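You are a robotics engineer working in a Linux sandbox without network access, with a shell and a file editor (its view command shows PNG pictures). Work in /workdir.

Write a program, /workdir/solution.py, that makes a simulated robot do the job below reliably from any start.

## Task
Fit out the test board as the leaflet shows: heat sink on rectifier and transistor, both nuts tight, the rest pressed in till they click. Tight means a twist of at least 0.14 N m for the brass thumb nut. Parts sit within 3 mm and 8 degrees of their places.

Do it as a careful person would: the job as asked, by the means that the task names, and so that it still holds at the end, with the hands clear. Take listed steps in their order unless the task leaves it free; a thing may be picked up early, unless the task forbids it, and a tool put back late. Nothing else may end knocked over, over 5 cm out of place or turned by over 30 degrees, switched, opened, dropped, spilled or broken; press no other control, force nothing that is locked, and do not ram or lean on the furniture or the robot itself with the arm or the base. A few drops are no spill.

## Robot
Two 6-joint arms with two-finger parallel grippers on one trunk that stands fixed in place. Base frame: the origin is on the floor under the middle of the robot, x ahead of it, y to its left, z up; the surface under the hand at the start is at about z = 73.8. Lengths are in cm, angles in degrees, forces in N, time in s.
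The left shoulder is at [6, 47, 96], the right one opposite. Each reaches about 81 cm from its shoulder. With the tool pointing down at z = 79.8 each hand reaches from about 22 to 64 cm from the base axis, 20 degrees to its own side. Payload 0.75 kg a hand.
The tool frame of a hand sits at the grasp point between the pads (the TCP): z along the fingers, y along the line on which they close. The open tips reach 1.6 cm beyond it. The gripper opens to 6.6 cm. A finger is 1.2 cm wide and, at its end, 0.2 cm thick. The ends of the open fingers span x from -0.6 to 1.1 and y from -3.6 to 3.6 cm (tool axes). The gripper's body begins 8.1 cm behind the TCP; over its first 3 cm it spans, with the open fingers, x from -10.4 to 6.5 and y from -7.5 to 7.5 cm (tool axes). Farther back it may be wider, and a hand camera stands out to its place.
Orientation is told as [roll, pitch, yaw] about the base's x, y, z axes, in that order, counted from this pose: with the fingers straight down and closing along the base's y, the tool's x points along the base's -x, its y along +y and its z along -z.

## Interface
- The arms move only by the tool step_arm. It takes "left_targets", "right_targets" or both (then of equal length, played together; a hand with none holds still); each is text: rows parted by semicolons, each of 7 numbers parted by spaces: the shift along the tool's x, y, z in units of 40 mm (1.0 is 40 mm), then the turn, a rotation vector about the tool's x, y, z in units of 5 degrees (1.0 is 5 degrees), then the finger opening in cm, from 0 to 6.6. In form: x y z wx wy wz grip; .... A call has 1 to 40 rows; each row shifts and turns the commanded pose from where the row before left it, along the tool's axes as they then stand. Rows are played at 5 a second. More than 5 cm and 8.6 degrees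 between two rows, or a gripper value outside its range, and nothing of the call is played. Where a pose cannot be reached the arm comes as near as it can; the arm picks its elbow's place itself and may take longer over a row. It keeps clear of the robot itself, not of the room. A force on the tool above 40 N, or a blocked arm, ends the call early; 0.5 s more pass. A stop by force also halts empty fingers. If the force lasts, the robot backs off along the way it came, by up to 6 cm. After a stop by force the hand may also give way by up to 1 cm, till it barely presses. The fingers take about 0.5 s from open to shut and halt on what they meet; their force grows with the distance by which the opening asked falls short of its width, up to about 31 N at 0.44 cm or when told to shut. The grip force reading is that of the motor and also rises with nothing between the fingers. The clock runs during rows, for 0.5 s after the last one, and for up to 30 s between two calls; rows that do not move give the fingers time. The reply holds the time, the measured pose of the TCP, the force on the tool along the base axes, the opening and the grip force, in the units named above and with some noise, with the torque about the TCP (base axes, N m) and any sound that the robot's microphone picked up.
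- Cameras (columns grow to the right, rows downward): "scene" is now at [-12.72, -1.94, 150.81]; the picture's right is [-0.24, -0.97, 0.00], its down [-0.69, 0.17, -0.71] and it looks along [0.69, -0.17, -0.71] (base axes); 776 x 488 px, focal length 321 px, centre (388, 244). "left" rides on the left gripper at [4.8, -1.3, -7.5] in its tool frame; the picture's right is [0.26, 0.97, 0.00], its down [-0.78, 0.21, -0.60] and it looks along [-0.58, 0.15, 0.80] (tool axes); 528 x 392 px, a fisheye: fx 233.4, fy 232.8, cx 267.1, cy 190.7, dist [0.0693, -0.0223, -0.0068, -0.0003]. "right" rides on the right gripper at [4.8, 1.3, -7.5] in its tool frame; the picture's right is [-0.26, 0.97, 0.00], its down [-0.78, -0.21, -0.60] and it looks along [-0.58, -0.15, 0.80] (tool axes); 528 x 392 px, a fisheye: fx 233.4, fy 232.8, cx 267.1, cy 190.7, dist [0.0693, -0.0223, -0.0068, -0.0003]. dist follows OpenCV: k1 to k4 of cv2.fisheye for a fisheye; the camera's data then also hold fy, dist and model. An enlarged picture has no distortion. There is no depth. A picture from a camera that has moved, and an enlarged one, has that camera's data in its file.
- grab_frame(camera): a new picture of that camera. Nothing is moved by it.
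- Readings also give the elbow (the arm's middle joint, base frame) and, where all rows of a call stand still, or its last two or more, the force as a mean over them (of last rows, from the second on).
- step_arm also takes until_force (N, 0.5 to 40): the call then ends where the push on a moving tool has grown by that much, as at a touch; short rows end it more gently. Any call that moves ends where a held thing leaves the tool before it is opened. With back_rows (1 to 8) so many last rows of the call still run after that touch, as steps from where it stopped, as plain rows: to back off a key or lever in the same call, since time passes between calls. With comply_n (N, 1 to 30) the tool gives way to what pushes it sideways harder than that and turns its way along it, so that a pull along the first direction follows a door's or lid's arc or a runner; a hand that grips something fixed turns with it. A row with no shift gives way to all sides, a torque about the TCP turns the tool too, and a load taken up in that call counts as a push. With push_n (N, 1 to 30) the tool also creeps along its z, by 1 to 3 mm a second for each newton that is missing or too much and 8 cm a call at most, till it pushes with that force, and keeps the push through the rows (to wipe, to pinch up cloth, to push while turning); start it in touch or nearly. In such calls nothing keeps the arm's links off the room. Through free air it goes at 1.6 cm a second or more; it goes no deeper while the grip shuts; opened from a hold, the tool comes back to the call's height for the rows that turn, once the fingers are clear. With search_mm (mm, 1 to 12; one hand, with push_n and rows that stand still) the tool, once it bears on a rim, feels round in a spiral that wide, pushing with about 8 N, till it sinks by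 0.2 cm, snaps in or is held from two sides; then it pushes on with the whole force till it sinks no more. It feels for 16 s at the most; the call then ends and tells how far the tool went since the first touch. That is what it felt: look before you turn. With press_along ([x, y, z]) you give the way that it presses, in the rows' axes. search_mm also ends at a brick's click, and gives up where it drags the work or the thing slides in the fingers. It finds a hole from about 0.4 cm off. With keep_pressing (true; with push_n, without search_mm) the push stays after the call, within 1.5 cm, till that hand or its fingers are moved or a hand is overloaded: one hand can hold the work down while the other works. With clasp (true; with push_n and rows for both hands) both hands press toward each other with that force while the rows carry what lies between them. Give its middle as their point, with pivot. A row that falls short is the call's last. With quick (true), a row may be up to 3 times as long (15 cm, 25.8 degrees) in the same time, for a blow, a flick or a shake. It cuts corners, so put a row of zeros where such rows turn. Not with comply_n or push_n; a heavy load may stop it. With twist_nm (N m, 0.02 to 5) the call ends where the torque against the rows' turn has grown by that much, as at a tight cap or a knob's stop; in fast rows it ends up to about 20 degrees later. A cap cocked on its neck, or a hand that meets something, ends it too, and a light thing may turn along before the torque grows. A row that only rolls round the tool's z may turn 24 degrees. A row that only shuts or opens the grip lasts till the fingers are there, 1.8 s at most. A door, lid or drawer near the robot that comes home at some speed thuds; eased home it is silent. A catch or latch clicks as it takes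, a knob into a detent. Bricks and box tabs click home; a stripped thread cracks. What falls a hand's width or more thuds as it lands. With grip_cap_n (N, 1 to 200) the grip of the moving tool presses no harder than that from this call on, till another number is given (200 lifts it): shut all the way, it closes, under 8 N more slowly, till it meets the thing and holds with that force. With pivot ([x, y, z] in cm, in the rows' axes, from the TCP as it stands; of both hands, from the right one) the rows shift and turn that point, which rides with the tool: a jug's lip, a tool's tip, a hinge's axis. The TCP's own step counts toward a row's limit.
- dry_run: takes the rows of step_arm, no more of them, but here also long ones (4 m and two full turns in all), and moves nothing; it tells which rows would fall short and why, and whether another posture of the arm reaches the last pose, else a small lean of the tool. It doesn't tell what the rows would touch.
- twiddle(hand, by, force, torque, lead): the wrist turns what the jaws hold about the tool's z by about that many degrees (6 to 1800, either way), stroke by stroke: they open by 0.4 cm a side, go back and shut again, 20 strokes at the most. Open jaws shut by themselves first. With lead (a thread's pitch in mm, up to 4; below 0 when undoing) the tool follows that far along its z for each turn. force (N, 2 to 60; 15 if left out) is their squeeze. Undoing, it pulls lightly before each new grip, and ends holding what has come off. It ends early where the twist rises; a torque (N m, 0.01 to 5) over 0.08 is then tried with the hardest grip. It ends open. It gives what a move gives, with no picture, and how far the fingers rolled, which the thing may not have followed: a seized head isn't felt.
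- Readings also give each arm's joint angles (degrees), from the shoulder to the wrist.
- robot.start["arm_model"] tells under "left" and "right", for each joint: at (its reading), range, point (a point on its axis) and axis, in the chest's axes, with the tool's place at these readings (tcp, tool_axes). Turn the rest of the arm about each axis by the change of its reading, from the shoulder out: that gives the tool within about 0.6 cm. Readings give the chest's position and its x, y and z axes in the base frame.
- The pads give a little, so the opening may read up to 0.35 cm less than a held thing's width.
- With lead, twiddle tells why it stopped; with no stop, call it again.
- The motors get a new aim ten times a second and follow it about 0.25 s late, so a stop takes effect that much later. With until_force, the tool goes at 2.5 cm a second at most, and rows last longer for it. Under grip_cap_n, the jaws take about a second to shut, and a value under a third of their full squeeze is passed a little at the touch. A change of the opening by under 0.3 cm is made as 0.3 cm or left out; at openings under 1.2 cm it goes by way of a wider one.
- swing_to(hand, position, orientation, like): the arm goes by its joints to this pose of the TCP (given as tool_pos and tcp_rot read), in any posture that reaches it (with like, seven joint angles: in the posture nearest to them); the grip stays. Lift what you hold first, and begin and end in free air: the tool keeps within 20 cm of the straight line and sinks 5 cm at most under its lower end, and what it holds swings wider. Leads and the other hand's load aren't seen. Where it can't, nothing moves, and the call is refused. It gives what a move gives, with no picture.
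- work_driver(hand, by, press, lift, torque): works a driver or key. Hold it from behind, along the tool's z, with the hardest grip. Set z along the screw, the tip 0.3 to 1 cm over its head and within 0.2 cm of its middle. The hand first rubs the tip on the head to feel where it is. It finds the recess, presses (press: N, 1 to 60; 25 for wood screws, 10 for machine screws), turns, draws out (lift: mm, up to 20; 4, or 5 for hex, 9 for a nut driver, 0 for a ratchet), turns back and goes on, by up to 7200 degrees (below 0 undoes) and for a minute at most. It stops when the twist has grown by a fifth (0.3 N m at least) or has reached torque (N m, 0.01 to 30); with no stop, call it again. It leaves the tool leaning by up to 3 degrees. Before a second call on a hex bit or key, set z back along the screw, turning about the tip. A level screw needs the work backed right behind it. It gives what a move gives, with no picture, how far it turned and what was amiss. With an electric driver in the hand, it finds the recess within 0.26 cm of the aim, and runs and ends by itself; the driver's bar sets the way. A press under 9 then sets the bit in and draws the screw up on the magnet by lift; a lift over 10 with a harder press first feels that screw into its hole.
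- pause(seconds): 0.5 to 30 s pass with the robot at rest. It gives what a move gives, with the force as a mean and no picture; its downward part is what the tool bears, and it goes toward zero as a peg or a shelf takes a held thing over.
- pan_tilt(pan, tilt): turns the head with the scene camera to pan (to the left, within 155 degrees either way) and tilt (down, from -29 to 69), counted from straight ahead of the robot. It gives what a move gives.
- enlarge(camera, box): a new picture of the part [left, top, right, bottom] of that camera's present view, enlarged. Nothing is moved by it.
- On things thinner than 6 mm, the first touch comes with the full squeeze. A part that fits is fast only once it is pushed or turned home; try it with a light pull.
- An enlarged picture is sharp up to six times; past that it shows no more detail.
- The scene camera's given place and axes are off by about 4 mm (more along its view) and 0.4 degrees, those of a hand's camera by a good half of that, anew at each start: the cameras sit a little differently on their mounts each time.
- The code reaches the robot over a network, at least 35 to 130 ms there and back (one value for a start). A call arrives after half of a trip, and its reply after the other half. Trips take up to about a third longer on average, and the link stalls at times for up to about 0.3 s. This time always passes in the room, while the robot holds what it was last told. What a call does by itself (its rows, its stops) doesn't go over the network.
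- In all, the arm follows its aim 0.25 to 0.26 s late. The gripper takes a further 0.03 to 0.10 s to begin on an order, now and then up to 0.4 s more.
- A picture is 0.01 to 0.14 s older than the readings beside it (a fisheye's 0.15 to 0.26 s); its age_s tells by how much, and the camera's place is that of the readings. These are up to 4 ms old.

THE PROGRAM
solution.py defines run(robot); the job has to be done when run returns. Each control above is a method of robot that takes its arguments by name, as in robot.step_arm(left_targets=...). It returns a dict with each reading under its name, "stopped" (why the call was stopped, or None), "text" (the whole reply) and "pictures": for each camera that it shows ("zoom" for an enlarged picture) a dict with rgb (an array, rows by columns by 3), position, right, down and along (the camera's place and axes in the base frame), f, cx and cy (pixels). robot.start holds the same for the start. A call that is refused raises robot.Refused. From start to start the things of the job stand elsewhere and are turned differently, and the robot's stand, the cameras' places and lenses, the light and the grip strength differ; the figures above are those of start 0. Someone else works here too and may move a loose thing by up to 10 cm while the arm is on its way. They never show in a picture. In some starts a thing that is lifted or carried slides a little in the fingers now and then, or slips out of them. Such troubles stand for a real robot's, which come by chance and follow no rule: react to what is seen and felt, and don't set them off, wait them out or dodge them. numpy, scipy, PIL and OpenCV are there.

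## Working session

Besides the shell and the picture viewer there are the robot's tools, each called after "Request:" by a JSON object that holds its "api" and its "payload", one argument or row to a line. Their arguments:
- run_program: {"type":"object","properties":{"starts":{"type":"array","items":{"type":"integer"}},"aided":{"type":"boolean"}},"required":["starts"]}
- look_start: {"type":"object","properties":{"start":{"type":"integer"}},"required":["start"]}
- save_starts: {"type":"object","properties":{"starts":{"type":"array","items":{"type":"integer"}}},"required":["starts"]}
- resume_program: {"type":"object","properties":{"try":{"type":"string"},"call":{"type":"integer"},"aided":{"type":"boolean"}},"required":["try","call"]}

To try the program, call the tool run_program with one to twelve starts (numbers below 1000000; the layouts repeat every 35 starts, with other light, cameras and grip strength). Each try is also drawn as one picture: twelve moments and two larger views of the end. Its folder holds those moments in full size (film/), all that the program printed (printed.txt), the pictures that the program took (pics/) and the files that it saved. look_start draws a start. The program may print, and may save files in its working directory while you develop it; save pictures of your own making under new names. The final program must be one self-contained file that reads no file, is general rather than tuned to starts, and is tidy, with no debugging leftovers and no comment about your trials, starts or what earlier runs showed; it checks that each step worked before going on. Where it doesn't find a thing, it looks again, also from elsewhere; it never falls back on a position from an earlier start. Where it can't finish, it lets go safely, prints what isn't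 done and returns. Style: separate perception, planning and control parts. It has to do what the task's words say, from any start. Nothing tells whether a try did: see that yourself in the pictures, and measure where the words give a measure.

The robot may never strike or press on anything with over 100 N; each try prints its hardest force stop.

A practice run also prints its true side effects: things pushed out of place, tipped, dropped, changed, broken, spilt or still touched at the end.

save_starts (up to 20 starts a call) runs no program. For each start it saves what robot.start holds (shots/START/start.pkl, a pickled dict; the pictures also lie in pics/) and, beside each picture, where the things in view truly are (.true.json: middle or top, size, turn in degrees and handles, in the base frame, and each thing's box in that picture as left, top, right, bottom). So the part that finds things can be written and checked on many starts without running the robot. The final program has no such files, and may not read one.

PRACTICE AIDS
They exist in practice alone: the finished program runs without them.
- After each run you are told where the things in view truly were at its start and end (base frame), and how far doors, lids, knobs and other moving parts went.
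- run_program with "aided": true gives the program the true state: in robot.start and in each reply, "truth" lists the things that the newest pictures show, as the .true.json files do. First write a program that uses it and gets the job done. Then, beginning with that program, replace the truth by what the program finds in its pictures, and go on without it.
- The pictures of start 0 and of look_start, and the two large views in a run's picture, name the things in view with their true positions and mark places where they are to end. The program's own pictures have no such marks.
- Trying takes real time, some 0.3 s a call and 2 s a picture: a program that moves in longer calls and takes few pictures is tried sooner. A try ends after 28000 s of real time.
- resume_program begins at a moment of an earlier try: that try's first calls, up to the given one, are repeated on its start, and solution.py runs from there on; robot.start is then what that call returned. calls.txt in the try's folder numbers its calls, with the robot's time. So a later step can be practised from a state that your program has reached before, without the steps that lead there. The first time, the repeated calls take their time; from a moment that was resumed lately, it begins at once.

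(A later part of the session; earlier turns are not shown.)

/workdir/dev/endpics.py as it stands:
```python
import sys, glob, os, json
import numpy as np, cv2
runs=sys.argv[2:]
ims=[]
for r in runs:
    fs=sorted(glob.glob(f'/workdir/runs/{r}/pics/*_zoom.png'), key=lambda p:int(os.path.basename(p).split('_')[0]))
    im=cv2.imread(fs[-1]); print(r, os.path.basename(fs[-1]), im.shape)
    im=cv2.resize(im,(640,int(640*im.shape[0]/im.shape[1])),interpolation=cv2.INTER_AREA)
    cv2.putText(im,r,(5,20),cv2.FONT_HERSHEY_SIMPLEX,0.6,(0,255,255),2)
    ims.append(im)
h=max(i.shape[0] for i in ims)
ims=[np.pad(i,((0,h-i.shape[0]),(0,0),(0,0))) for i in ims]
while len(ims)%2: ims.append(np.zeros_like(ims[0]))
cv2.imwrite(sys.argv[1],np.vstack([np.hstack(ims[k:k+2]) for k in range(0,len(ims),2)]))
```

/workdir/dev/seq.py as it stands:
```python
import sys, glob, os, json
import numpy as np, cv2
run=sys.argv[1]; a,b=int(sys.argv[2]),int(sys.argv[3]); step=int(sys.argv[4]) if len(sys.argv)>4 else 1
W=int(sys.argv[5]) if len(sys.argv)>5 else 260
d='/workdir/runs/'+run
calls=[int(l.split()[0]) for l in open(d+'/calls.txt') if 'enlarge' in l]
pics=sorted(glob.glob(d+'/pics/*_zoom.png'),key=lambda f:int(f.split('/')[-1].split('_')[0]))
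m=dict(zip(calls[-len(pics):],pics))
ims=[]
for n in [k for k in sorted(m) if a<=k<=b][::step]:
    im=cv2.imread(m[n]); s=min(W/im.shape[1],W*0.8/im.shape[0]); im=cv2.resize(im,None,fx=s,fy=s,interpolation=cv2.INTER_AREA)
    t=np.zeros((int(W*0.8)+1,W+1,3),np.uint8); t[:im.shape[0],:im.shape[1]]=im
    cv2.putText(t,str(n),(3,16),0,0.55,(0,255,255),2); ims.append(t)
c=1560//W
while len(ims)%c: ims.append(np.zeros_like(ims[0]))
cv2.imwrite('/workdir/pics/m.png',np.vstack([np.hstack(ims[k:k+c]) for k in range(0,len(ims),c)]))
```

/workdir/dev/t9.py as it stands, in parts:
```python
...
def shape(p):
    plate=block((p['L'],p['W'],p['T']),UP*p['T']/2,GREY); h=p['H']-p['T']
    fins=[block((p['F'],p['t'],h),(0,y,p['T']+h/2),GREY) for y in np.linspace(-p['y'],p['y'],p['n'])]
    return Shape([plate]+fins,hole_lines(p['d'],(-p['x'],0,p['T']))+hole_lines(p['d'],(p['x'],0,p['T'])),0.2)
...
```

View /workdir/pics/e1.png

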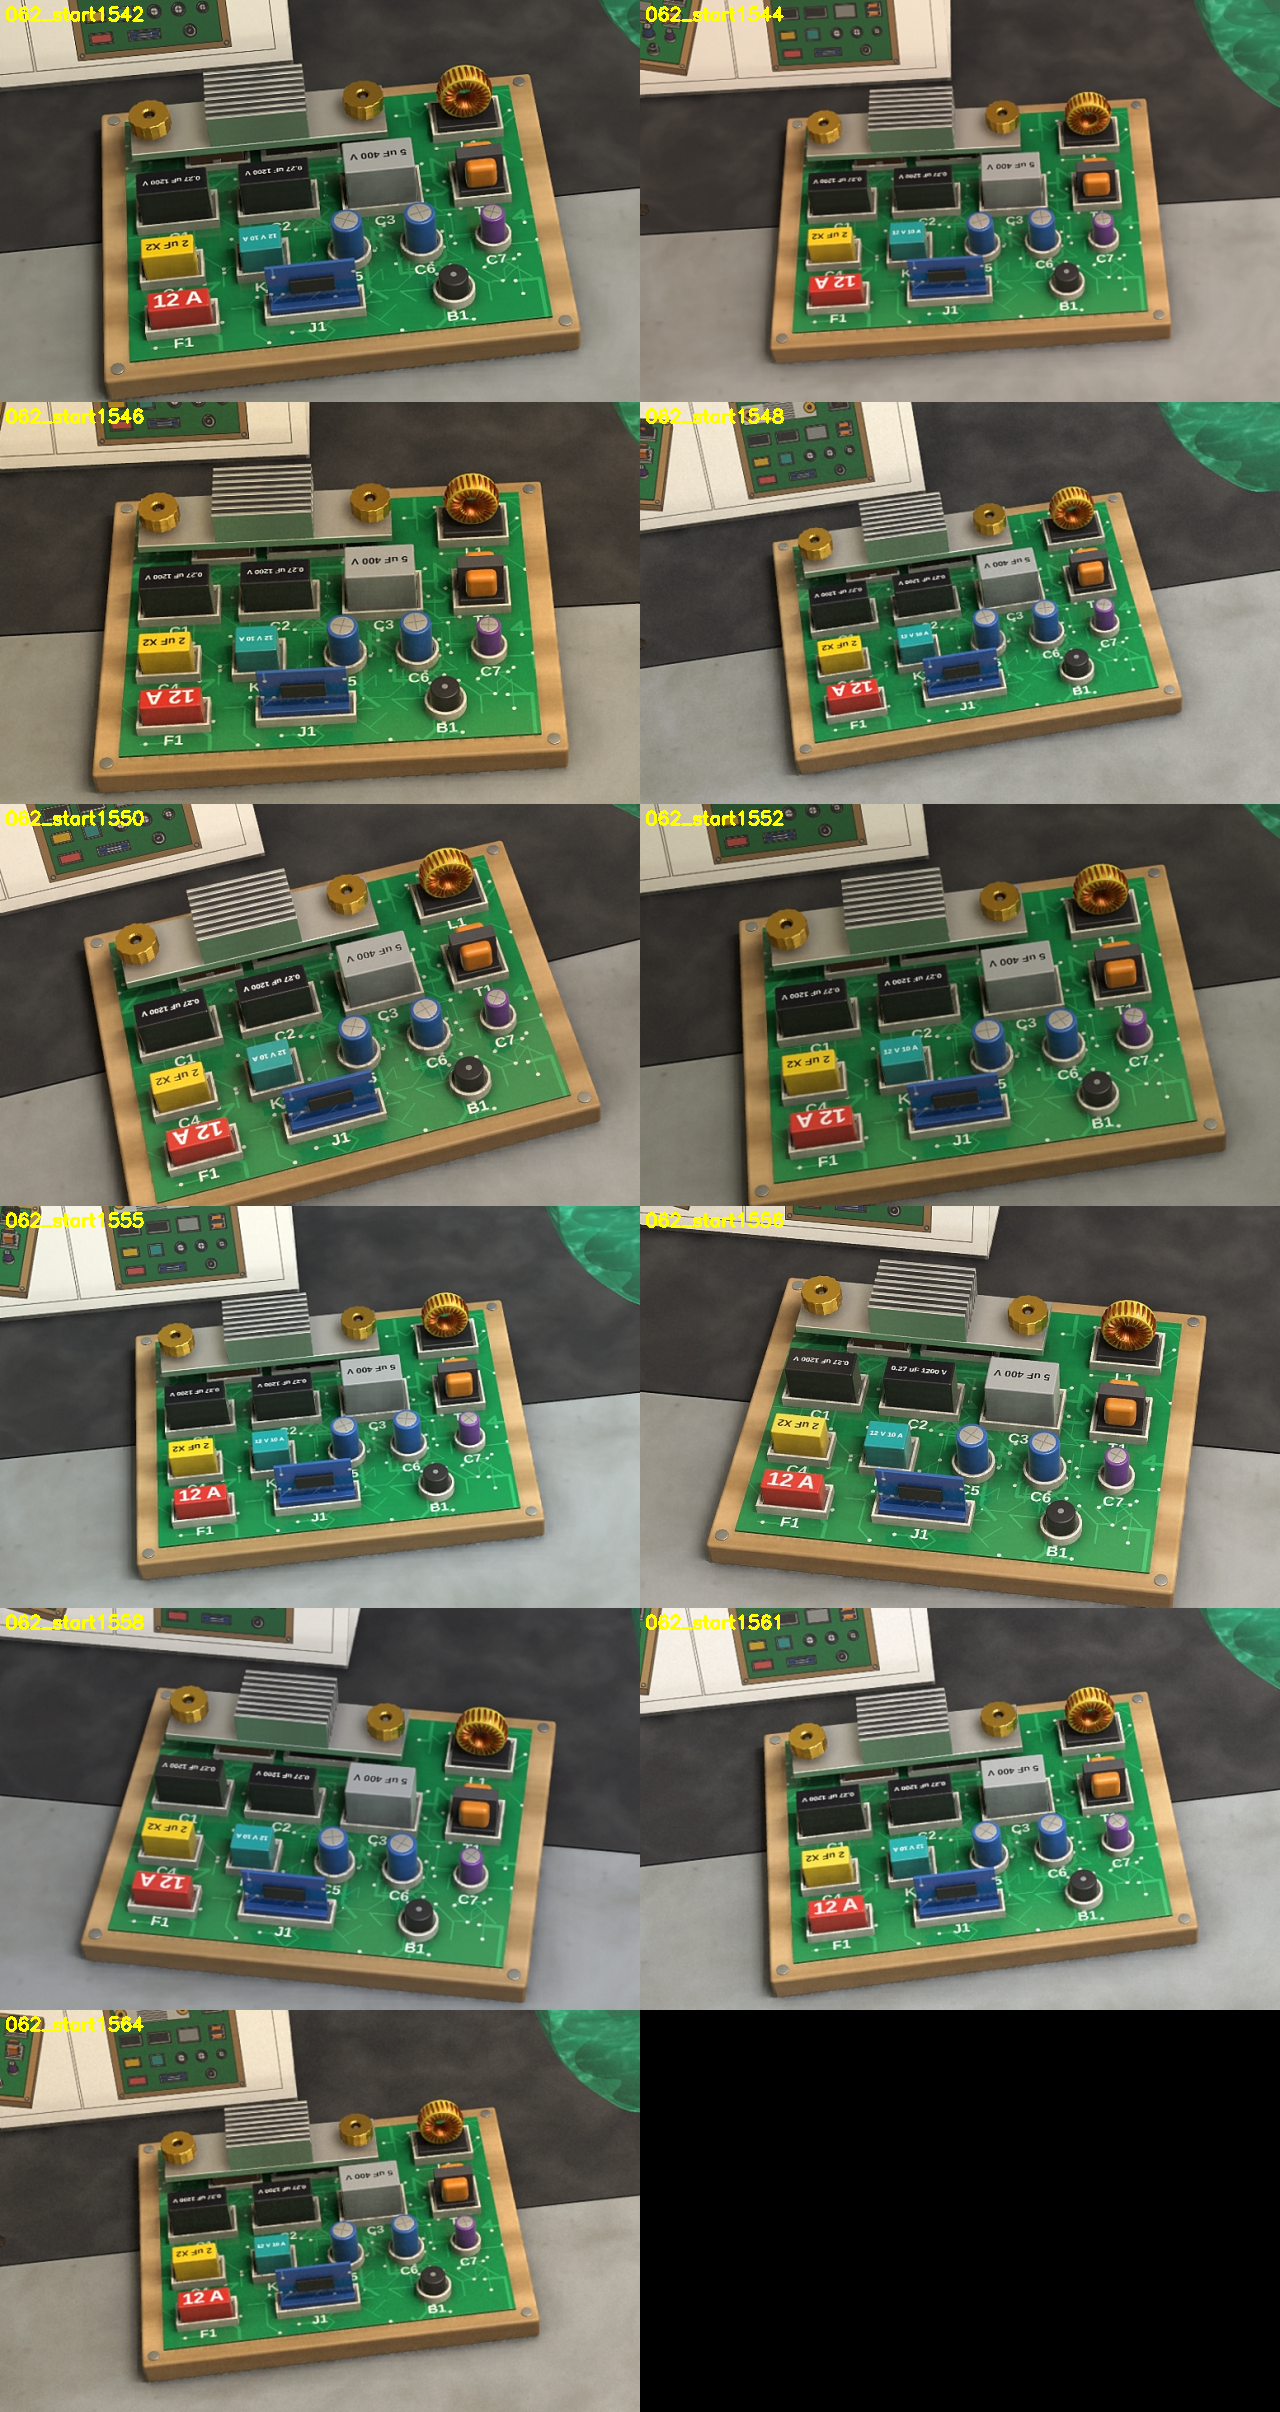

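Request:
{"api": "run_program", "payload": {
  "starts": [1569,1589,1595,1597,1598,1600,1601,1602,1603,1605,1606,1608],
  "aided": false
}}

```text
start 1569: the program ran to its end; ended at 2330 s after 882 calls; force stops 0; side effects: none; picture: runs/063_start1569/film.png
truly, at the start (base frame, cm): bridge rectifier middle [46.4, -19.4, 74.4], turned -97.0 degrees; power transistor middle [41.6, 6.0, 74.4], turned 107.0 degrees; long heat sink middle [37.3, -5.3, 75.0], turned 115.0 degrees; choke coil middle [40.0, -21.4, 74.7], turned 125.0 degrees; black box capacitor middle [46.7, -29.4, 74.6], turned 126.0 degrees; black box capacitor middle [35.9, 12.0, 74.6], turned 62.0 degrees; grey box capacitor middle [35.4, -39.9, 74.9], turned 19.0 degrees; small transformer middle [53.3, -52.8, 74.8], turned -12.0 degrees; yellow box capacitor middle [52.1, 10.7, 74.4], turned 125.0 degrees; plug-in relay middle [51.3, -34.5, 74.8], turned -106.0 degrees; blue can capacitor middle [42.9, 19.5, 74.6], turned 61.0 degrees; blue can capacitor middle [43.4, -36.3, 74.6], turned -156.0 degrees; purple can capacitor middle [38.5, 18.8, 74.4], turned 152.0 degrees; fuse carrier middle [34.0, -20.1, 74.4], turned -94.0 degrees; control card middle [39.6, -28.3, 74.2], turned -179.0 degrees; round buzzer middle [53.0, -18.0, 74.5], turned 11.0 degrees
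truly, at the end (base frame, cm): bridge rectifier middle [59.3, 0.6, 76.2], turned 180.0 degrees; power transistor middle [59.3, -3.8, 76.2], turned 90.0 degrees; long heat sink middle [59.3, -1.7, 78.0], turned 90.0 degrees; choke coil middle [59.3, -12.8, 77.5], turned 90.0 degrees; black box capacitor middle [54.5, -2.4, 76.9], turned 90.0 degrees; black box capacitor middle [54.5, 2.8, 76.9], turned 90.0 degrees; grey box capacitor middle [54.5, -7.8, 77.1], turned 90.0 degrees; small transformer middle [54.5, -13.0, 76.9], turned 90.0 degrees; yellow box capacitor middle [50.5, 3.2, 76.6], turned 90.0 degrees; plug-in relay middle [50.5, -1.4, 76.6], turned -90.0 degrees; blue can capacitor middle [50.5, -5.8, 76.9], turned 138.0 degrees; blue can capacitor middle [50.5, -9.5, 76.9], turned -173.0 degrees; purple can capacitor middle [50.5, -13.2, 76.6], turned 50.0 degrees; fuse carrier middle [47.1, 2.8, 76.5], turned 90.0 degrees; control card middle [47.1, -3.8, 77.3], turned 90.0 degrees; round buzzer middle [47.1, -10.8, 76.3], turned 128.0 degrees
The board is fitted out.

start 1589: the program ran to its end; ended at 2026 s after 783 calls; force stops 0; side effects: none; picture: runs/063_start1589/film.png
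truly, at the start (base frame, cm): bridge rectifier middle [28.7, -30.6, 74.4], turned 1.0 degrees; power transistor middle [39.7, 23.4, 74.4], turned -58.0 degrees; long heat sink middle [29.3, -8.2, 75.0], turned -107.0 degrees; choke coil middle [41.0, -36.5, 74.7], turned -5.0 degrees; black box capacitor middle [36.7, -14.9, 74.6], turned 19.0 degrees; black box capacitor middle [24.0, 24.5, 74.6], turned -116.0 degrees; grey box capacitor middle [34.9, -29.0, 74.9], turned 171.0 degrees; small transformer middle [30.4, -21.1, 75.1], turned 116.0 degrees; yellow box capacitor middle [36.0, 17.7, 74.4], turned 108.0 degrees; plug-in relay middle [28.2, -45.4, 74.5], turned 35.0 degrees; blue can capacitor middle [31.1, 26.3, 74.6], turned 51.0 degrees; blue can capacitor middle [43.7, -19.3, 74.6], turned -171.0 degrees; purple can capacitor middle [32.0, 13.7, 74.4], turned 118.0 degrees; fuse carrier middle [46.6, -41.6, 74.1], turned -107.0 degrees; control card middle [35.7, -46.5, 73.9], turned -59.0 degrees; round buzzer middle [35.2, -24.6, 74.5], turned 2.0 degrees
truly, at the end (base frame, cm): bridge rectifier middle [49.3, 5.6, 76.2], turned 179.0 degrees; power transistor middle [49.3, 1.2, 76.2], turned 90.0 degrees; long heat sink middle [49.3, 3.2, 78.0], turned -90.0 degrees; choke coil middle [49.3, -7.8, 77.5], turned 90.0 degrees; black box capacitor middle [44.5, 2.6, 76.9], turned 90.0 degrees; black box capacitor middle [44.5, 7.8, 76.9], turned 90.0 degrees; grey box capacitor middle [44.5, -2.8, 77.1], turned 90.0 degrees; small transformer middle [44.5, -8.0, 76.9], turned -90.0 degrees; yellow box capacitor middle [40.5, 8.2, 76.6], turned 90.0 degrees; plug-in relay middle [40.5, 3.6, 76.6], turned -90.0 degrees; blue can capacitor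 middle [40.5, -0.8, 76.9], turned 160.0 degrees; blue can capacitor middle [40.5, -4.5, 76.9], turned 177.0 degrees; purple can capacitor middle [40.5, -8.2, 76.6], turned 163.0 degrees; fuse carrier middle [37.1, 7.8, 76.5], turned 90.0 degrees; control card middle [37.1, 1.2, 77.3], turned 90.0 degrees; round buzzer middle [37.1, -5.8, 76.3], turned -73.0 degrees
The board is fitted out.

start 1595: the program ran to its end; ended at 3385 s after 1319 calls; force stops 0; side effects: none; picture: runs/063_start1595/film.png
truly, at the start (base frame, cm): bridge rectifier middle [42.9, -36.6, 74.1], turned 61.0 degrees; power transistor middle [34.0, 29.7, 74.4], turned 165.0 degrees; long heat sink middle [40.3, 7.2, 75.0], turned -74.0 degrees; choke coil middle [45.3, -15.6, 74.7], turned -98.0 degrees; black box capacitor middle [34.4, -25.4, 74.6], turned 38.0 degrees; black box capacitor middle [42.2, 21.4, 74.6], turned -166.0 degrees; grey box capacitor middle [45.4, -9.3, 75.3], turned -80.0 degrees; small transformer middle [51.2, -11.3, 75.1], turned -95.0 degrees; yellow box capacitor middle [49.4, 26.7, 74.4], turned -40.0 degrees; plug-in relay middle [50.9, -24.1, 74.8], turned 126.0 degrees; blue can capacitor middle [47.8, 18.5, 74.6], turned -113.0 degrees; blue can capacitor middle [39.1, -9.7, 74.6], turned -152.0 degrees; purple can capacitor middle [37.3, 23.6, 74.4], turned -41.0 degrees; fuse carrier middle [56.9, -31.0, 74.1], turned -64.0 degrees; control card middle [56.5, -13.3, 74.2], turned -68.0 degrees; round buzzer middle [36.9, -38.0, 74.2], turned -123.0 degrees
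truly, at the end (base frame, cm): bridge rectifier middle [59.3, 10.6, 76.2], turned 90.0 degrees; power transistor middle [59.3, 6.2, 76.2], turned 90.0 degrees; long heat sink middle [59.3, 8.2, 78.0], turned 90.0 degrees; choke coil middle [59.3, -2.8, 77.5], turned 90.0 degrees; black box capacitor middle [54.5, 7.6, 76.9], turned 90.0 degrees; black box capacitor middle [54.5, 12.8, 76.9], turned 90.0 degrees; grey box capacitor middle [54.5, 2.2, 77.1], turned -90.0 degrees; small transformer middle [54.5, -3.0, 76.9], turned -90.0 degrees; yellow box capacitor middle [50.5, 13.2, 76.6], turned 90.0 degrees; plug-in relay middle [50.5, 8.6, 76.6], turned -89.0 degrees; blue can capacitor middle [50.5, 4.2, 76.9], turned 168.0 degrees; blue can capacitor middle [50.5, 0.5, 76.9], turned 174.0 degrees; purple can capacitor middle [50.5, -3.2, 76.6], turned -78.0 degrees; fuse carrier middle [47.1, 12.8, 76.5], turned 90.0 degrees; control card middle [47.1, 6.2, 77.3], turned -90.0 degrees; round buzzer middle [47.1, -0.8, 76.3], turned 174.0 degrees
Trouble: the left arm stopped: stopped in row 12 (left hand): the held thing left the tool; the commanded pose is now the measured one
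Trouble: the fuse carrier keeps lying wrong
Trouble: the fuse carrier isn't where it was seen
Trouble: the fuse carrier keeps lying wrong
The board is fitted out.

start 1597: the program ran to its end; ended at 2470 s after 963 calls; force stops 0; side effects: none; picture: runs/063_start1597/film.png
truly, at the start (base frame, cm): bridge rectifier middle [36.9, -19.3, 74.4], turned -23.0 degrees; power transistor middle [37.3, 1.7, 74.4], turned 166.0 degrees; long heat sink middle [41.5, -8.4, 75.0], turned -85.0 degrees; choke coil middle [42.2, -27.4, 74.7], turned 78.0 degrees; black box capacitor middle [52.2, -40.6, 74.6], turned 175.0 degrees; black box capacitor middle [48.3, 13.9, 74.6], turned -54.0 degrees; grey box capacitor middle [45.2, -41.2, 74.9], turned -119.0 degrees; small transformer middle [38.0, -44.2, 75.0], turned 51.0 degrees; yellow box capacitor middle [50.6, 8.7, 74.4], turned 4.0 degrees; plug-in relay middle [42.9, -46.6, 74.5], turned 141.0 degrees; blue can capacitor middle [42.3, 5.3, 74.6], turned -120.0 degrees; blue can capacitor middle [56.2, -23.1, 74.6], turned 93.0 degrees; purple can capacitor middle [42.1, 10.0, 74.4], turned -100.0 degrees; fuse carrier middle [51.8, -20.2, 74.4], turned -98.0 degrees; control card middle [47.3, -34.3, 74.2], turned -20.0 degrees; round buzzer middle [46.8, -23.5, 74.5], turned 1.0 degrees
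truly, at the end (base frame, cm): bridge rectifier middle [59.3, 0.6, 76.2], turned -90.0 degrees; power transistor middle [59.3, -3.8, 76.1], turned 90.0 degrees; long heat sink middle [59.4, -1.7, 78.0], turned -90.0 degrees; choke coil middle [59.3, -12.8, 77.5], turned 90.0 degrees; black box capacitor middle [54.5, -2.4, 76.9], turned 90.0 degrees; black box capacitor middle [54.5, 2.8, 76.9], turned 90.0 degrees; grey box capacitor middle [54.5, -7.8, 77.1], turned 90.0 degrees; small transformer middle [54.5, -13.0, 76.9], turned 90.0 degrees; yellow box capacitor middle [50.5, 3.2, 76.6], turned 90.0 degrees; plug-in relay middle [50.5, -1.4, 76.6], turned -90.0 degrees; blue can capacitor middle [50.5, -5.8, 76.9], turned 130.0 degrees; blue can capacitor middle [50.5, -9.5, 76.9], turned 175.0 degrees; purple can capacitor middle [50.5, -13.2, 76.6], turned -133.0 degrees; fuse carrier middle [47.1, 2.8, 76.5], turned 90.0 degrees; control card middle [47.1, -3.8, 77.3], turned 90.0 degrees; round buzzer middle [47.1, -10.8, 76.3], turned -113.0 degrees
The board is fitted out.

start 1598: the program ran to its end; ended at 2155 s after 851 calls; force stops 0; side effects: none; picture: runs/063_start1598/film.png
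truly, at the start (base frame, cm): bridge rectifier middle [32.1, -21.5, 74.4], turned 172.0 degrees; power transistor middle [26.6, 18.9, 74.4], turned 19.0 degrees; long heat sink middle [29.3, 1.3, 75.0], turned -92.0 degrees; choke coil middle [44.6, -44.6, 74.4], turned 98.0 degrees; black box capacitor middle [27.5, -24.2, 74.6], turned -93.0 degrees; black box capacitor middle [42.0, 16.9, 74.6], turned 116.0 degrees; grey box capacitor middle [22.7, -13.2, 74.9], turned 96.0 degrees; small transformer middle [29.8, -37.7, 75.1], turned 13.0 degrees; yellow box capacitor middle [26.3, 11.0, 74.4], turned -17.0 degrees; plug-in relay middle [45.6, -32.2, 74.7], turned -48.0 degrees; blue can capacitor middle [43.4, 24.5, 74.6], turned -169.0 degrees; blue can capacitor middle [25.0, -29.2, 74.6], turned 125.0 degrees; purple can capacitor middle [36.3, 15.9, 74.4], turned 23.0 degrees; fuse carrier middle [47.4, -18.9, 74.4], turned -39.0 degrees; control card middle [39.5, -16.4, 74.2], turned -111.0 degrees; round buzzer middle [37.6, -29.6, 74.5], turned -117.0 degrees
truly, at the end (base frame, cm): bridge rectifier middle [49.3, 5.6, 76.2], turned -90.0 degrees; power transistor middle [49.3, 1.2, 76.1], turned 90.0 degrees; long heat sink middle [49.4, 3.3, 78.0], turned -90.0 degrees; choke coil middle [49.3, -7.8, 77.5], turned 90.0 degrees; black box capacitor middle [44.5, 2.6, 76.9], turned 90.0 degrees; black box capacitor middle [44.5, 7.8, 76.9], turned 90.0 degrees; grey box capacitor middle [44.5, -2.8, 77.1], turned 90.0 degrees; small transformer middle [44.5, -8.0, 76.9], turned -90.0 degrees; yellow box capacitor middle [40.5, 8.2, 76.6], turned 90.0 degrees; plug-in relay middle [40.5, 3.6, 76.6], turned 90.0 degrees; blue can capacitor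 middle [40.5, -0.8, 76.9], turned 172.0 degrees; blue can capacitor middle [40.5, -4.5, 76.9], turned 147.0 degrees; purple can capacitor middle [40.5, -8.2, 76.6], turned 140.0 degrees; fuse carrier middle [37.1, 7.8, 76.5], turned 90.0 degrees; control card middle [37.1, 1.2, 77.3], turned 90.0 degrees; round buzzer middle [37.1, -5.8, 76.3], turned 38.0 degrees
The board is fitted out.

start 1600: the program ran to its end; ended at 2108 s after 839 calls; force stops 0; side effects: none; picture: runs/063_start1600/film.png
truly, at the start (base frame, cm): bridge rectifier middle [32.2, -5.0, 74.4], turned -144.0 degrees; power transistor middle [35.8, 37.9, 74.4], turned -161.0 degrees; long heat sink middle [31.4, 14.8, 75.0], turned -89.0 degrees; choke coil middle [32.8, -13.1, 74.7], turned -43.0 degrees; black box capacitor middle [31.1, -28.1, 74.3], turned 156.0 degrees; black box capacitor middle [39.6, 43.3, 74.6], turned -179.0 degrees; grey box capacitor middle [29.7, 4.1, 74.9], turned -91.0 degrees; small transformer middle [39.6, -12.4, 75.1], turned 20.0 degrees; yellow box capacitor middle [33.0, 29.8, 74.4], turned -53.0 degrees; plug-in relay middle [26.3, -17.8, 74.8], turned -137.0 degrees; blue can capacitor middle [41.9, 37.5, 74.6], turned -41.0 degrees; blue can capacitor middle [39.1, -18.5, 74.6], turned 68.0 degrees; purple can capacitor middle [27.6, 33.2, 74.4], turned 77.0 degrees; fuse carrier middle [34.3, -19.1, 74.4], turned 138.0 degrees; control card middle [40.8, -0.2, 74.2], turned 74.0 degrees; round buzzer middle [27.6, -6.1, 74.5], turned 40.0 degrees
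truly, at the end (base frame, cm): bridge rectifier middle [49.3, 20.6, 76.2], turned 90.0 degrees; power transistor middle [49.3, 16.2, 76.2], turned 90.0 degrees; long heat sink middle [49.4, 18.2, 78.0], turned 90.0 degrees; choke coil middle [49.3, 7.2, 77.5], turned 90.0 degrees; black box capacitor middle [44.5, 17.6, 76.9], turned -90.0 degrees; black box capacitor middle [44.5, 22.8, 76.9], turned 90.0 degrees; grey box capacitor middle [44.5, 12.2, 77.1], turned 90.0 degrees; small transformer middle [44.5, 7.0, 76.9], turned 90.0 degrees; yellow box capacitor middle [40.5, 23.2, 76.6], turned 90.0 degrees; plug-in relay middle [40.5, 18.6, 76.6], turned -90.0 degrees; blue can capacitor middle [40.5, 14.2, 76.9], turned 163.0 degrees; blue can capacitor middle [40.5, 10.5, 76.9], turned -92.0 degrees; purple can capacitor middle [40.5, 6.8, 76.6], turned -101.0 degrees; fuse carrier middle [37.1, 22.8, 76.5], turned -90.0 degrees; control card middle [37.1, 16.2, 77.3], turned 90.0 degrees; round buzzer middle [37.1, 9.2, 76.3], turned -73.0 degrees
Trouble: the rectifier isn't where it was seen
The board is fitted out.

start 1601: the program ran to its end; ended at 2681 s after 1073 calls; force stops 0; side effects: none; picture: runs/063_start1601/film.png
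truly, at the start (base frame, cm): bridge rectifier middle [48.4, -22.2, 74.4], turned -153.0 degrees; power transistor middle [34.0, 28.6, 74.4], turned 62.0 degrees; long heat sink middle [39.8, 5.8, 75.0], turned -107.0 degrees; choke coil middle [53.4, -9.6, 74.7], turned -47.0 degrees; black box capacitor middle [33.9, -11.9, 74.6], turned 66.0 degrees; black box capacitor middle [41.1, 18.6, 74.6], turned 70.0 degrees; grey box capacitor middle [38.2, -24.7, 74.9], turned 148.0 degrees; small transformer middle [56.0, -31.7, 74.9], turned 99.0 degrees; yellow box capacitor middle [50.6, 29.2, 74.4], turned 101.0 degrees; plug-in relay middle [42.6, -18.4, 74.8], turned -31.0 degrees; blue can capacitor middle [45.0, 23.4, 74.6], turned -165.0 degrees; blue can capacitor middle [36.1, -6.4, 74.6], turned 41.0 degrees; purple can capacitor middle [42.1, 30.0, 74.4], turned -152.0 degrees; fuse carrier middle [46.8, -38.7, 74.1], turned -139.0 degrees; control card middle [42.6, -10.6, 74.2], turned -33.0 degrees; round buzzer middle [48.2, -11.8, 74.5], turned -133.0 degrees
truly, at the end (base frame, cm): bridge rectifier middle [59.3, 10.6, 76.2], turned 0.0 degrees; power transistor middle [59.3, 6.2, 76.1], turned -90.0 degrees; long heat sink middle [59.3, 8.2, 78.0], turned -90.0 degrees; choke coil middle [59.3, -2.8, 77.5], turned 90.0 degrees; black box capacitor middle [54.5, 7.6, 76.9], turned 91.0 degrees; black box capacitor middle [54.5, 12.8, 76.9], turned 90.0 degrees; grey box capacitor middle [54.5, 2.2, 77.1], turned 90.0 degrees; small transformer middle [54.5, -3.0, 76.9], turned 90.0 degrees; yellow box capacitor middle [50.5, 13.2, 76.6], turned 90.0 degrees; plug-in relay middle [50.5, 8.6, 76.6], turned -90.0 degrees; blue can capacitor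 middle [50.5, 4.2, 76.9], turned 161.0 degrees; blue can capacitor middle [50.5, 0.5, 76.9], turned -165.0 degrees; purple can capacitor middle [50.5, -3.2, 76.6], turned 165.0 degrees; fuse carrier middle [47.1, 12.8, 76.5], turned 90.0 degrees; control card middle [47.1, 6.2, 77.3], turned -90.0 degrees; round buzzer middle [47.1, -0.8, 76.3], turned -96.0 degrees
The board is fitted out.

start 1602: the program ran to its end; ended at 2311 s after 901 calls; force stops 0; side effects: none; picture: runs/063_start1602/film.png
truly, at the start (base frame, cm): bridge rectifier middle [32.1, -9.7, 74.4], turned 33.0 degrees; power transistor middle [36.5, 22.4, 74.4], turned -15.0 degrees; long heat sink middle [35.7, 10.2, 75.0], turned -87.0 degrees; choke coil middle [42.8, -17.7, 74.7], turned -21.0 degrees; black box capacitor middle [33.7, -37.6, 74.3], turned -91.0 degrees; black box capacitor middle [29.3, 32.7, 74.6], turned 143.0 degrees; grey box capacitor middle [39.8, -36.4, 74.6], turned -110.0 degrees; small transformer middle [45.0, -9.8, 75.1], turned -134.0 degrees; yellow box capacitor middle [42.1, 19.3, 74.4], turned 152.0 degrees; plug-in relay middle [37.4, -6.4, 74.8], turned -123.0 degrees; blue can capacitor middle [29.6, 13.9, 74.6], turned -76.0 degrees; blue can capacitor middle [35.7, -18.4, 74.6], turned 48.0 degrees; purple can capacitor middle [30.9, 20.4, 74.4], turned -130.0 degrees; fuse carrier middle [35.9, -22.7, 74.4], turned -3.0 degrees; control card middle [46.2, -34.8, 74.0], turned -79.0 degrees; round buzzer middle [48.1, -16.9, 74.5], turned -133.0 degrees
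truly, at the end (base frame, cm): bridge rectifier middle [54.3, 10.6, 76.2], turned 0.0 degrees; power transistor middle [54.3, 6.2, 76.1], turned 90.0 degrees; long heat sink middle [54.4, 8.3, 78.0], turned 90.0 degrees; choke coil middle [54.3, -2.8, 77.5], turned 90.0 degrees; black box capacitor middle [49.5, 7.6, 76.9], turned 90.0 degrees; black box capacitor middle [49.5, 12.8, 76.9], turned 90.0 degrees; grey box capacitor middle [49.5, 2.2, 77.1], turned 90.0 degrees; small transformer middle [49.5, -3.0, 76.9], turned 90.0 degrees; yellow box capacitor middle [45.5, 13.2, 76.6], turned 90.0 degrees; plug-in relay middle [45.5, 8.6, 76.6], turned -90.0 degrees; blue can capacitor middle [45.5, 4.2, 76.9], turned 90.0 degrees; blue can capacitor middle [45.5, 0.5, 76.9], turned -166.0 degrees; purple can capacitor middle [45.5, -3.2, 76.6], turned 153.0 degrees; fuse carrier middle [42.1, 12.8, 76.5], turned 90.0 degrees; control card middle [42.1, 6.2, 77.3], turned 90.0 degrees; round buzzer middle [42.1, -0.8, 76.3], turned -48.0 degrees
The board is fitted out.

start 1603: the program ran to its end; ended at 2875 s after 1147 calls; force stops 0; side effects: none; picture: runs/063_start1603/film.png
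truly, at the start (base frame, cm): bridge rectifier middle [33.7, -17.6, 74.4], turned -170.0 degrees; power transistor middle [44.0, 20.6, 74.4], turned 0.0 degrees; long heat sink middle [43.6, -19.3, 75.0], turned -9.0 degrees; choke coil middle [39.7, -6.5, 74.7], turned 68.0 degrees; black box capacitor middle [52.2, -33.2, 74.6], turned 167.0 degrees; black box capacitor middle [38.4, 20.7, 74.6], turned 44.0 degrees; grey box capacitor middle [55.3, -8.9, 74.9], turned 179.0 degrees; small transformer middle [42.1, -26.1, 75.1], turned -63.0 degrees; yellow box capacitor middle [38.8, 26.0, 74.4], turned 135.0 degrees; plug-in relay middle [34.5, -4.8, 74.8], turned -164.0 degrees; blue can capacitor middle [48.5, 32.0, 74.6], turned -17.0 degrees; blue can capacitor middle [54.2, -27.5, 74.6], turned -71.0 degrees; purple can capacitor middle [35.7, 10.6, 74.4], turned 70.0 degrees; fuse carrier middle [50.8, -13.2, 74.4], turned 172.0 degrees; control card middle [33.0, -11.9, 74.2], turned -98.0 degrees; round buzzer middle [37.5, -27.5, 74.5], turned -179.0 degrees
truly, at the end (base frame, cm): bridge rectifier middle [59.3, 10.6, 76.2], turned -90.0 degrees; power transistor middle [59.3, 6.2, 76.1], turned 89.0 degrees; long heat sink middle [59.4, 8.2, 78.0], turned 90.0 degrees; choke coil middle [59.3, -2.8, 77.5], turned 89.0 degrees; black box capacitor middle [54.5, 7.6, 76.9], turned -90.0 degrees; black box capacitor middle [54.5, 12.8, 76.9], turned 90.0 degrees; grey box capacitor middle [54.5, 2.2, 77.1], turned 90.0 degrees; small transformer middle [54.5, -3.0, 76.9], turned 90.0 degrees; yellow box capacitor middle [50.5, 13.2, 76.6], turned 90.0 degrees; plug-in relay middle [50.5, 8.6, 76.6], turned -90.0 degrees; blue can capacitor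 middle [50.5, 4.2, 76.9], turned 169.0 degrees; blue can capacitor middle [50.5, 0.5, 76.9], turned -175.0 degrees; purple can capacitor middle [50.5, -3.2, 76.6], turned 165.0 degrees; fuse carrier middle [47.1, 12.8, 76.5], turned 90.0 degrees; control card middle [47.1, 6.2, 77.3], turned 90.0 degrees; round buzzer middle [47.1, -0.8, 76.3], turned -178.0 degrees
Trouble: the right arm stopped: stopped in row 15 (right hand): the held thing left the tool; the commanded pose is now the measured one
Trouble: the fuse carrier isn't where it was seen
The board is fitted out.

start 1605: the program ran to its end; ended at 2509 s after 950 calls; force stops 0; side effects: none; picture: runs/063_start1605/film.png
truly, at the start (base frame, cm): bridge rectifier middle [54.3, -28.2, 74.4], turned -133.0 degrees; power transistor middle [49.7, 24.9, 74.4], turned 169.0 degrees; long heat sink middle [39.7, -3.2, 75.0], turned -114.0 degrees; choke coil middle [48.3, -16.9, 74.7], turned -97.0 degrees; black box capacitor middle [48.4, -37.8, 74.6], turned -8.0 degrees; black box capacitor middle [43.6, 19.9, 75.1], turned -72.0 degrees; grey box capacitor middle [48.8, -43.4, 74.6], turned 178.0 degrees; small transformer middle [42.3, -22.5, 75.1], turned 148.0 degrees; yellow box capacitor middle [41.1, 7.3, 74.4], turned 158.0 degrees; plug-in relay middle [36.1, -37.7, 74.8], turned 140.0 degrees; blue can capacitor middle [36.2, 22.9, 74.6], turned -174.0 degrees; blue can capacitor middle [45.0, -28.2, 74.6], turned 16.0 degrees; purple can capacitor middle [49.1, 13.7, 74.4], turned 167.0 degrees; fuse carrier middle [42.0, -35.5, 74.4], turned -6.0 degrees; control card middle [36.7, -14.8, 74.2], turned 43.0 degrees; round buzzer middle [39.5, -26.9, 74.5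], turned 131.0 degrees
truly, at the end (base frame, cm): bridge rectifier middle [59.3, 5.6, 76.2], turned 0.0 degrees; power transistor middle [59.3, 1.2, 76.2], turned -90.0 degrees; long heat sink middle [59.3, 3.2, 78.0], turned -90.0 degrees; choke coil middle [59.3, -7.8, 77.5], turned 89.0 degrees; black box capacitor middle [54.5, 2.6, 76.9], turned 90.0 degrees; black box capacitor middle [54.5, 7.8, 76.9], turned 90.0 degrees; grey box capacitor middle [54.5, -2.8, 77.1], turned 90.0 degrees; small transformer middle [54.5, -8.0, 76.9], turned 90.0 degrees; yellow box capacitor middle [50.5, 8.2, 76.6], turned 90.0 degrees; plug-in relay middle [50.5, 3.6, 76.6], turned 90.0 degrees; blue can capacitor middle [50.5, -0.8, 76.9], turned 103.0 degrees; blue can capacitor middle [50.5, -4.5, 76.9], turned -175.0 degrees; purple can capacitor middle [50.5, -8.2, 76.6], turned -100.0 degrees; fuse carrier middle [47.1, 7.8, 76.5], turned 90.0 degrees; control card middle [47.1, 1.2, 77.3], turned 90.0 degrees; round buzzer middle [47.1, -5.8, 76.3], turned -132.0 degrees
The board is fitted out.

start 1606: the program ran to its end; ended at 2125 s after 855 calls; force stops 0; side effects: none; picture: runs/063_start1606/film.png
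truly, at the start (base frame, cm): bridge rectifier middle [35.2, -1.9, 74.4], turned -95.0 degrees; power transistor middle [41.8, 31.0, 74.4], turned 53.0 degrees; long heat sink middle [31.7, 10.6, 75.0], turned -84.0 degrees; choke coil middle [46.0, -8.1, 75.7], turned -85.0 degrees; black box capacitor middle [50.8, -25.3, 74.5], turned 152.0 degrees; black box capacitor middle [38.1, 23.2, 74.6], turned 36.0 degrees; grey box capacitor middle [35.7, -8.3, 74.9], turned 150.0 degrees; small transformer middle [41.5, -6.4, 75.1], turned -47.0 degrees; yellow box capacitor middle [28.9, 34.5, 74.4], turned -142.0 degrees; plug-in relay middle [28.9, -1.0, 74.8], turned -53.0 degrees; blue can capacitor middle [36.5, 29.6, 74.6], turned -96.0 degrees; blue can capacitor middle [44.9, -14.1, 74.6], turned 23.0 degrees; purple can capacitor middle [28.3, 26.1, 74.4], turned 79.0 degrees; fuse carrier middle [43.9, -30.9, 74.1], turned 104.0 degrees; control card middle [51.6, -7.6, 74.2], turned -68.0 degrees; round buzzer middle [40.1, -23.5, 74.5], turned 72.0 degrees
truly, at the end (base frame, cm): bridge rectifier middle [54.3, 15.6, 76.2], turned -180.0 degrees; power transistor middle [54.3, 11.2, 76.1], turned -90.0 degrees; long heat sink middle [54.4, 13.3, 78.0], turned 90.0 degrees; choke coil middle [54.3, 2.2, 77.5], turned -90.0 degrees; black box capacitor middle [49.5, 12.6, 76.9], turned 90.0 degrees; black box capacitor middle [49.5, 17.8, 76.9], turned 90.0 degrees; grey box capacitor middle [49.5, 7.2, 77.1], turned 90.0 degrees; small transformer middle [49.5, 2.0, 76.9], turned -90.0 degrees; yellow box capacitor middle [45.5, 18.2, 76.6], turned 90.0 degrees; plug-in relay middle [45.5, 13.6, 76.6], turned 90.0 degrees; blue can capacitor middle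 [45.5, 9.2, 76.9], turned 101.0 degrees; blue can capacitor middle [45.5, 5.5, 76.9], turned -164.0 degrees; purple can capacitor middle [45.5, 1.8, 76.6], turned 177.0 degrees; fuse carrier middle [42.1, 17.8, 76.5], turned 90.0 degrees; control card middle [42.1, 11.2, 77.3], turned -90.0 degrees; round buzzer middle [42.1, 4.2, 76.3], turned 122.0 degrees
The board is fitted out.

start 1608: the program ran to its end; ended at 2962 s after 1128 calls; force stops 0; side effects: none; picture: runs/063_start1608/film.png
truly, at the start (base frame, cm): bridge rectifier middle [43.7, -23.4, 74.4], turned 8.0 degrees; power transistor middle [46.1, 20.8, 74.4], turned -31.0 degrees; long heat sink middle [40.8, 5.0, 75.0], turned -80.0 degrees; choke coil middle [39.9, -29.3, 74.7], turned -103.0 degrees; black box capacitor middle [49.9, -44.5, 74.3], turned 85.0 degrees; black box capacitor middle [36.0, 25.2, 74.6], turned 92.0 degrees; grey box capacitor middle [55.3, -39.6, 74.8], turned 108.0 degrees; small transformer middle [38.9, -37.5, 75.1], turned -85.0 degrees; yellow box capacitor middle [33.5, 8.0, 74.4], turned -79.0 degrees; plug-in relay middle [41.6, -12.9, 74.8], turned 32.0 degrees; blue can capacitor middle [52.6, 14.4, 74.6], turned 62.0 degrees; blue can capacitor middle [47.0, -32.4, 74.6], turned 12.0 degrees; purple can capacitor middle [40.1, 14.9, 74.4], turned 24.0 degrees; fuse carrier middle [35.6, -11.5, 74.4], turned 71.0 degrees; control card middle [53.2, -18.3, 74.2], turned -146.0 degrees; round buzzer middle [36.8, -18.6, 74.5], turned 167.0 degrees
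truly, at the end (base frame, cm): bridge rectifier middle [59.3, 5.6, 76.2], turned 90.0 degrees; power transistor middle [59.3, 1.2, 76.2], turned -90.0 degrees; long heat sink middle [59.4, 3.3, 78.0], turned -90.0 degrees; choke coil middle [59.3, -7.8, 77.5], turned 90.0 degrees; black box capacitor middle [54.5, 2.6, 76.9], turned 90.0 degrees; black box capacitor middle [54.5, 7.8, 76.9], turned 90.0 degrees; grey box capacitor middle [54.5, -2.8, 77.1], turned 90.0 degrees; small transformer middle [54.5, -8.0, 76.8], turned 90.0 degrees; yellow box capacitor middle [50.5, 8.2, 76.6], turned 90.0 degrees; plug-in relay middle [50.5, 3.6, 76.6], turned 90.0 degrees; blue can capacitor middle [50.5, -0.8, 76.9], turned 78.0 degrees; blue can capacitor middle [50.5, -4.5, 76.9], turned 164.0 degrees; purple can capacitor middle [50.5, -8.2, 76.6], turned -61.0 degrees; fuse carrier middle [47.1, 7.8, 76.5], turned -90.0 degrees; control card middle [47.1, 1.2, 77.3], turned 90.0 degrees; round buzzer middle [47.1, -5.8, 76.3], turned -112.0 degrees
Trouble: the purple can didn't go into its place
The board is fitted out.
```

```bash
cd /workdir && cmp solution.py runs/063_start1608/solution.py && echo same_as_tested && cp solution.py final_063.py && OMP_NUM_THREADS=1 python dev/endpics.py pics/e1.png $(ls runs | grep '^063_') >/dev/null && python - <<'EOF'
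import cv2, numpy as np
im=cv2.imread('/workdir/pics/e1.png'); h=im.shape[0]//2
out=np.hstack([im[:h],im[h:]]); cv2.imwrite('/workdir/pics/e2.png',cv2.resize(out,None,fx=0.72,fy=0.72,interpolation=cv2.INTER_AREA))
EOF
grep -n "open(\|pickle\|truth\|import " solution.py | head -20; grep -n "#" solution.py | grep -v "# ====" | cut -c1-130 | head -40
```

```text
same_as_tested
5:import contextlib
6:import copy
7:import functools
8:import itertools
9:import math
10:import re
12:import cv2
13:import numpy as np
14:from scipy.spatial import ConvexHull
15:from scipy.spatial.transform import Rotation
18:# Geometry
100:# Models: convex solids and shapes made of them
214:# Models: the gripper, the parts and the board
372:# What the leaflet shows: the number of the step, the kind of part, its place on the board, and how it is fixed.
550:# Perception: pictures, and fitting a shape's edges to them
748:# Models: arm kinematics
866:# Perception: calibration of arms and cameras against the board
987:# Perception: finding parts
1265:# Perception: what is known of the scene
1617:# Planning: free space, grasps and regrasps
2080:# Control: one arm
2245:# Control: handling parts
2718:# The job
```

View /workdir/pics/e2.png

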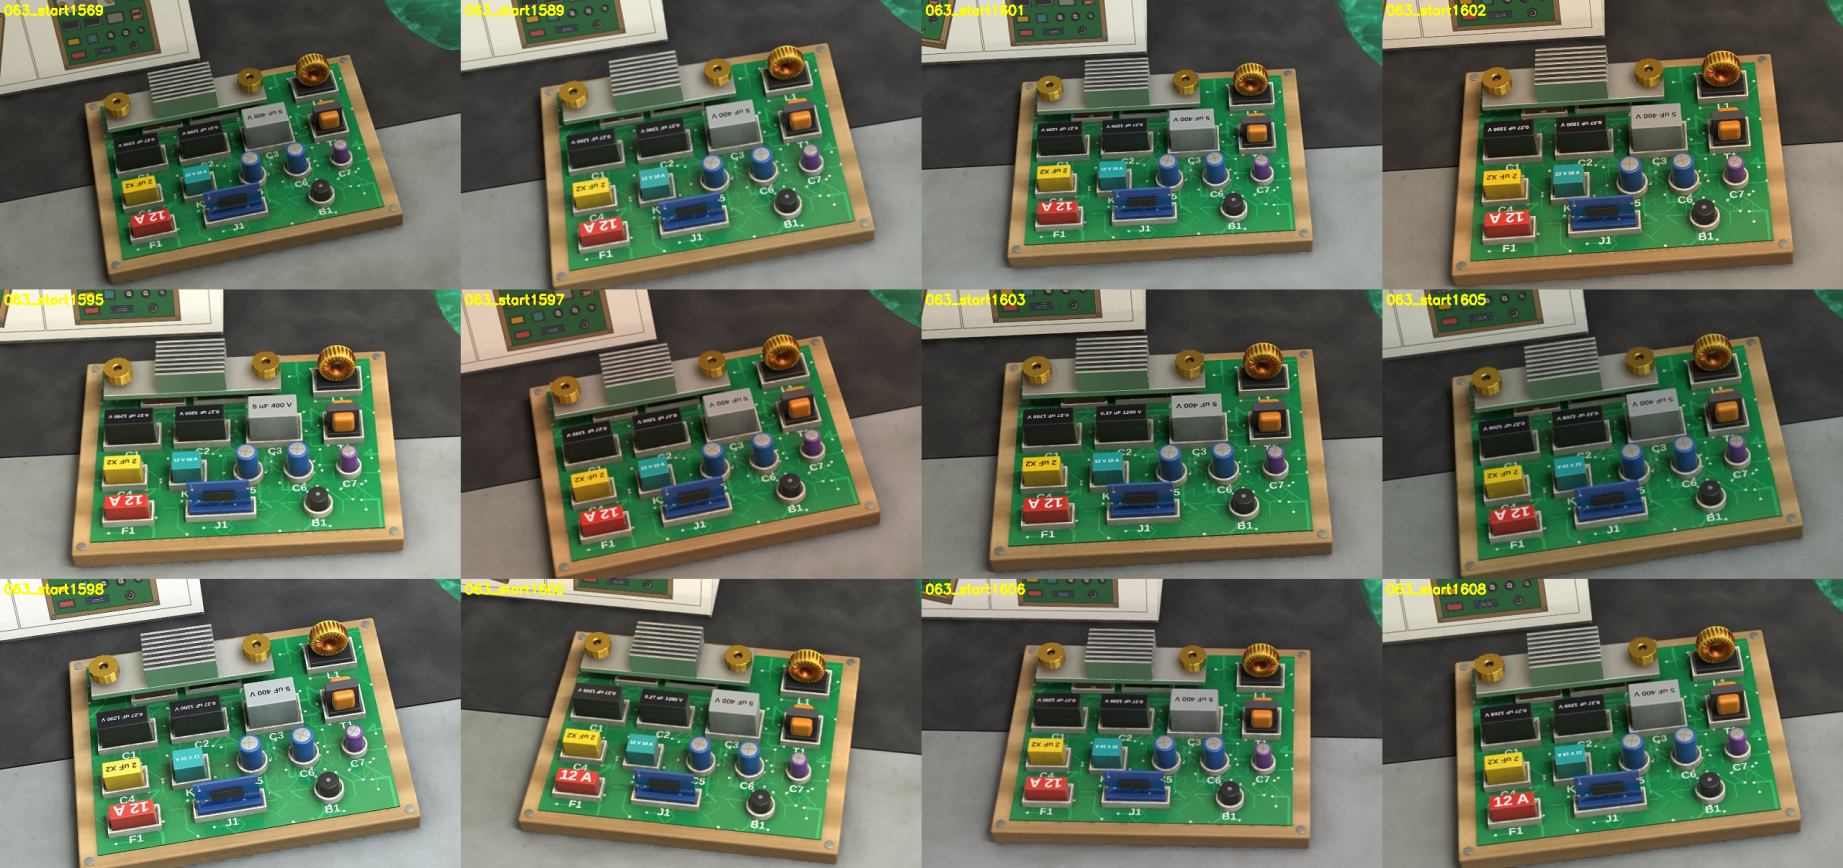

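```bash
cd /workdir && OMP_NUM_THREADS=1 python dev/seq.py 063_start1595 1040 1319 3 190 && python -c "
import cv2; print(cv2.imread('pics/m.png').shape)"
```

```text
(612, 1528, 3)
```

View /workdir/pics/m.png

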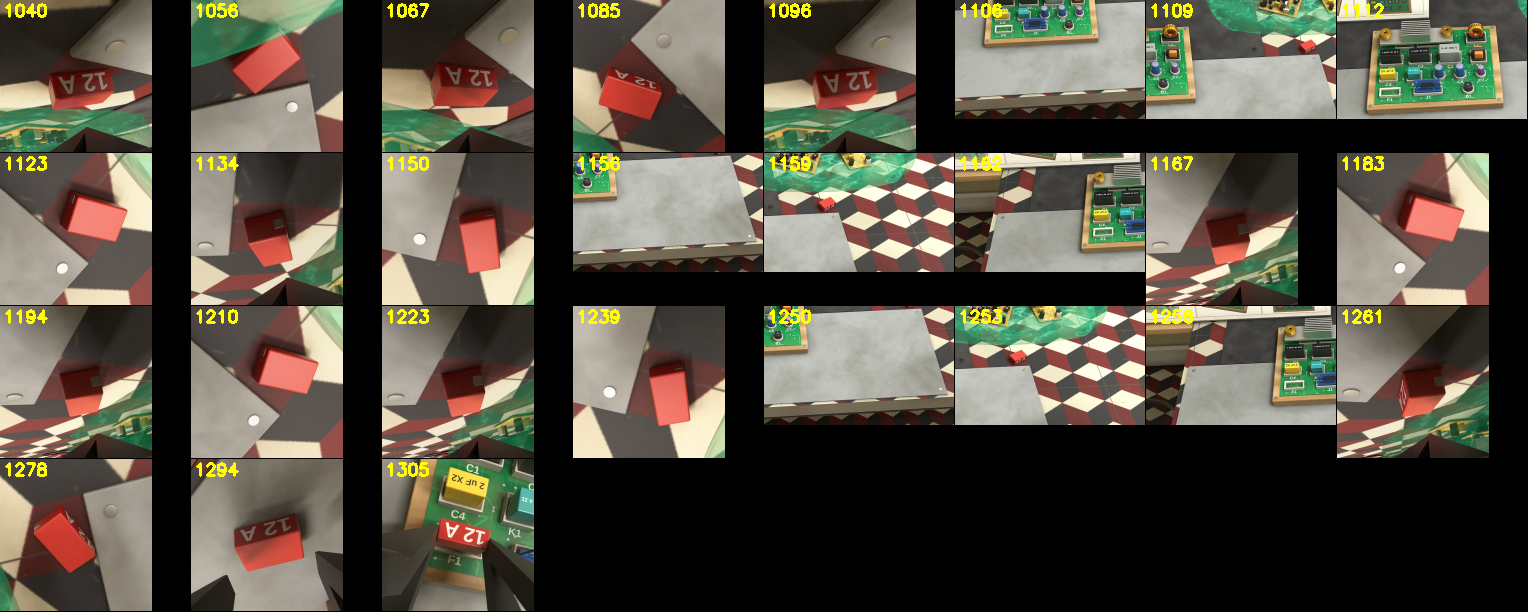

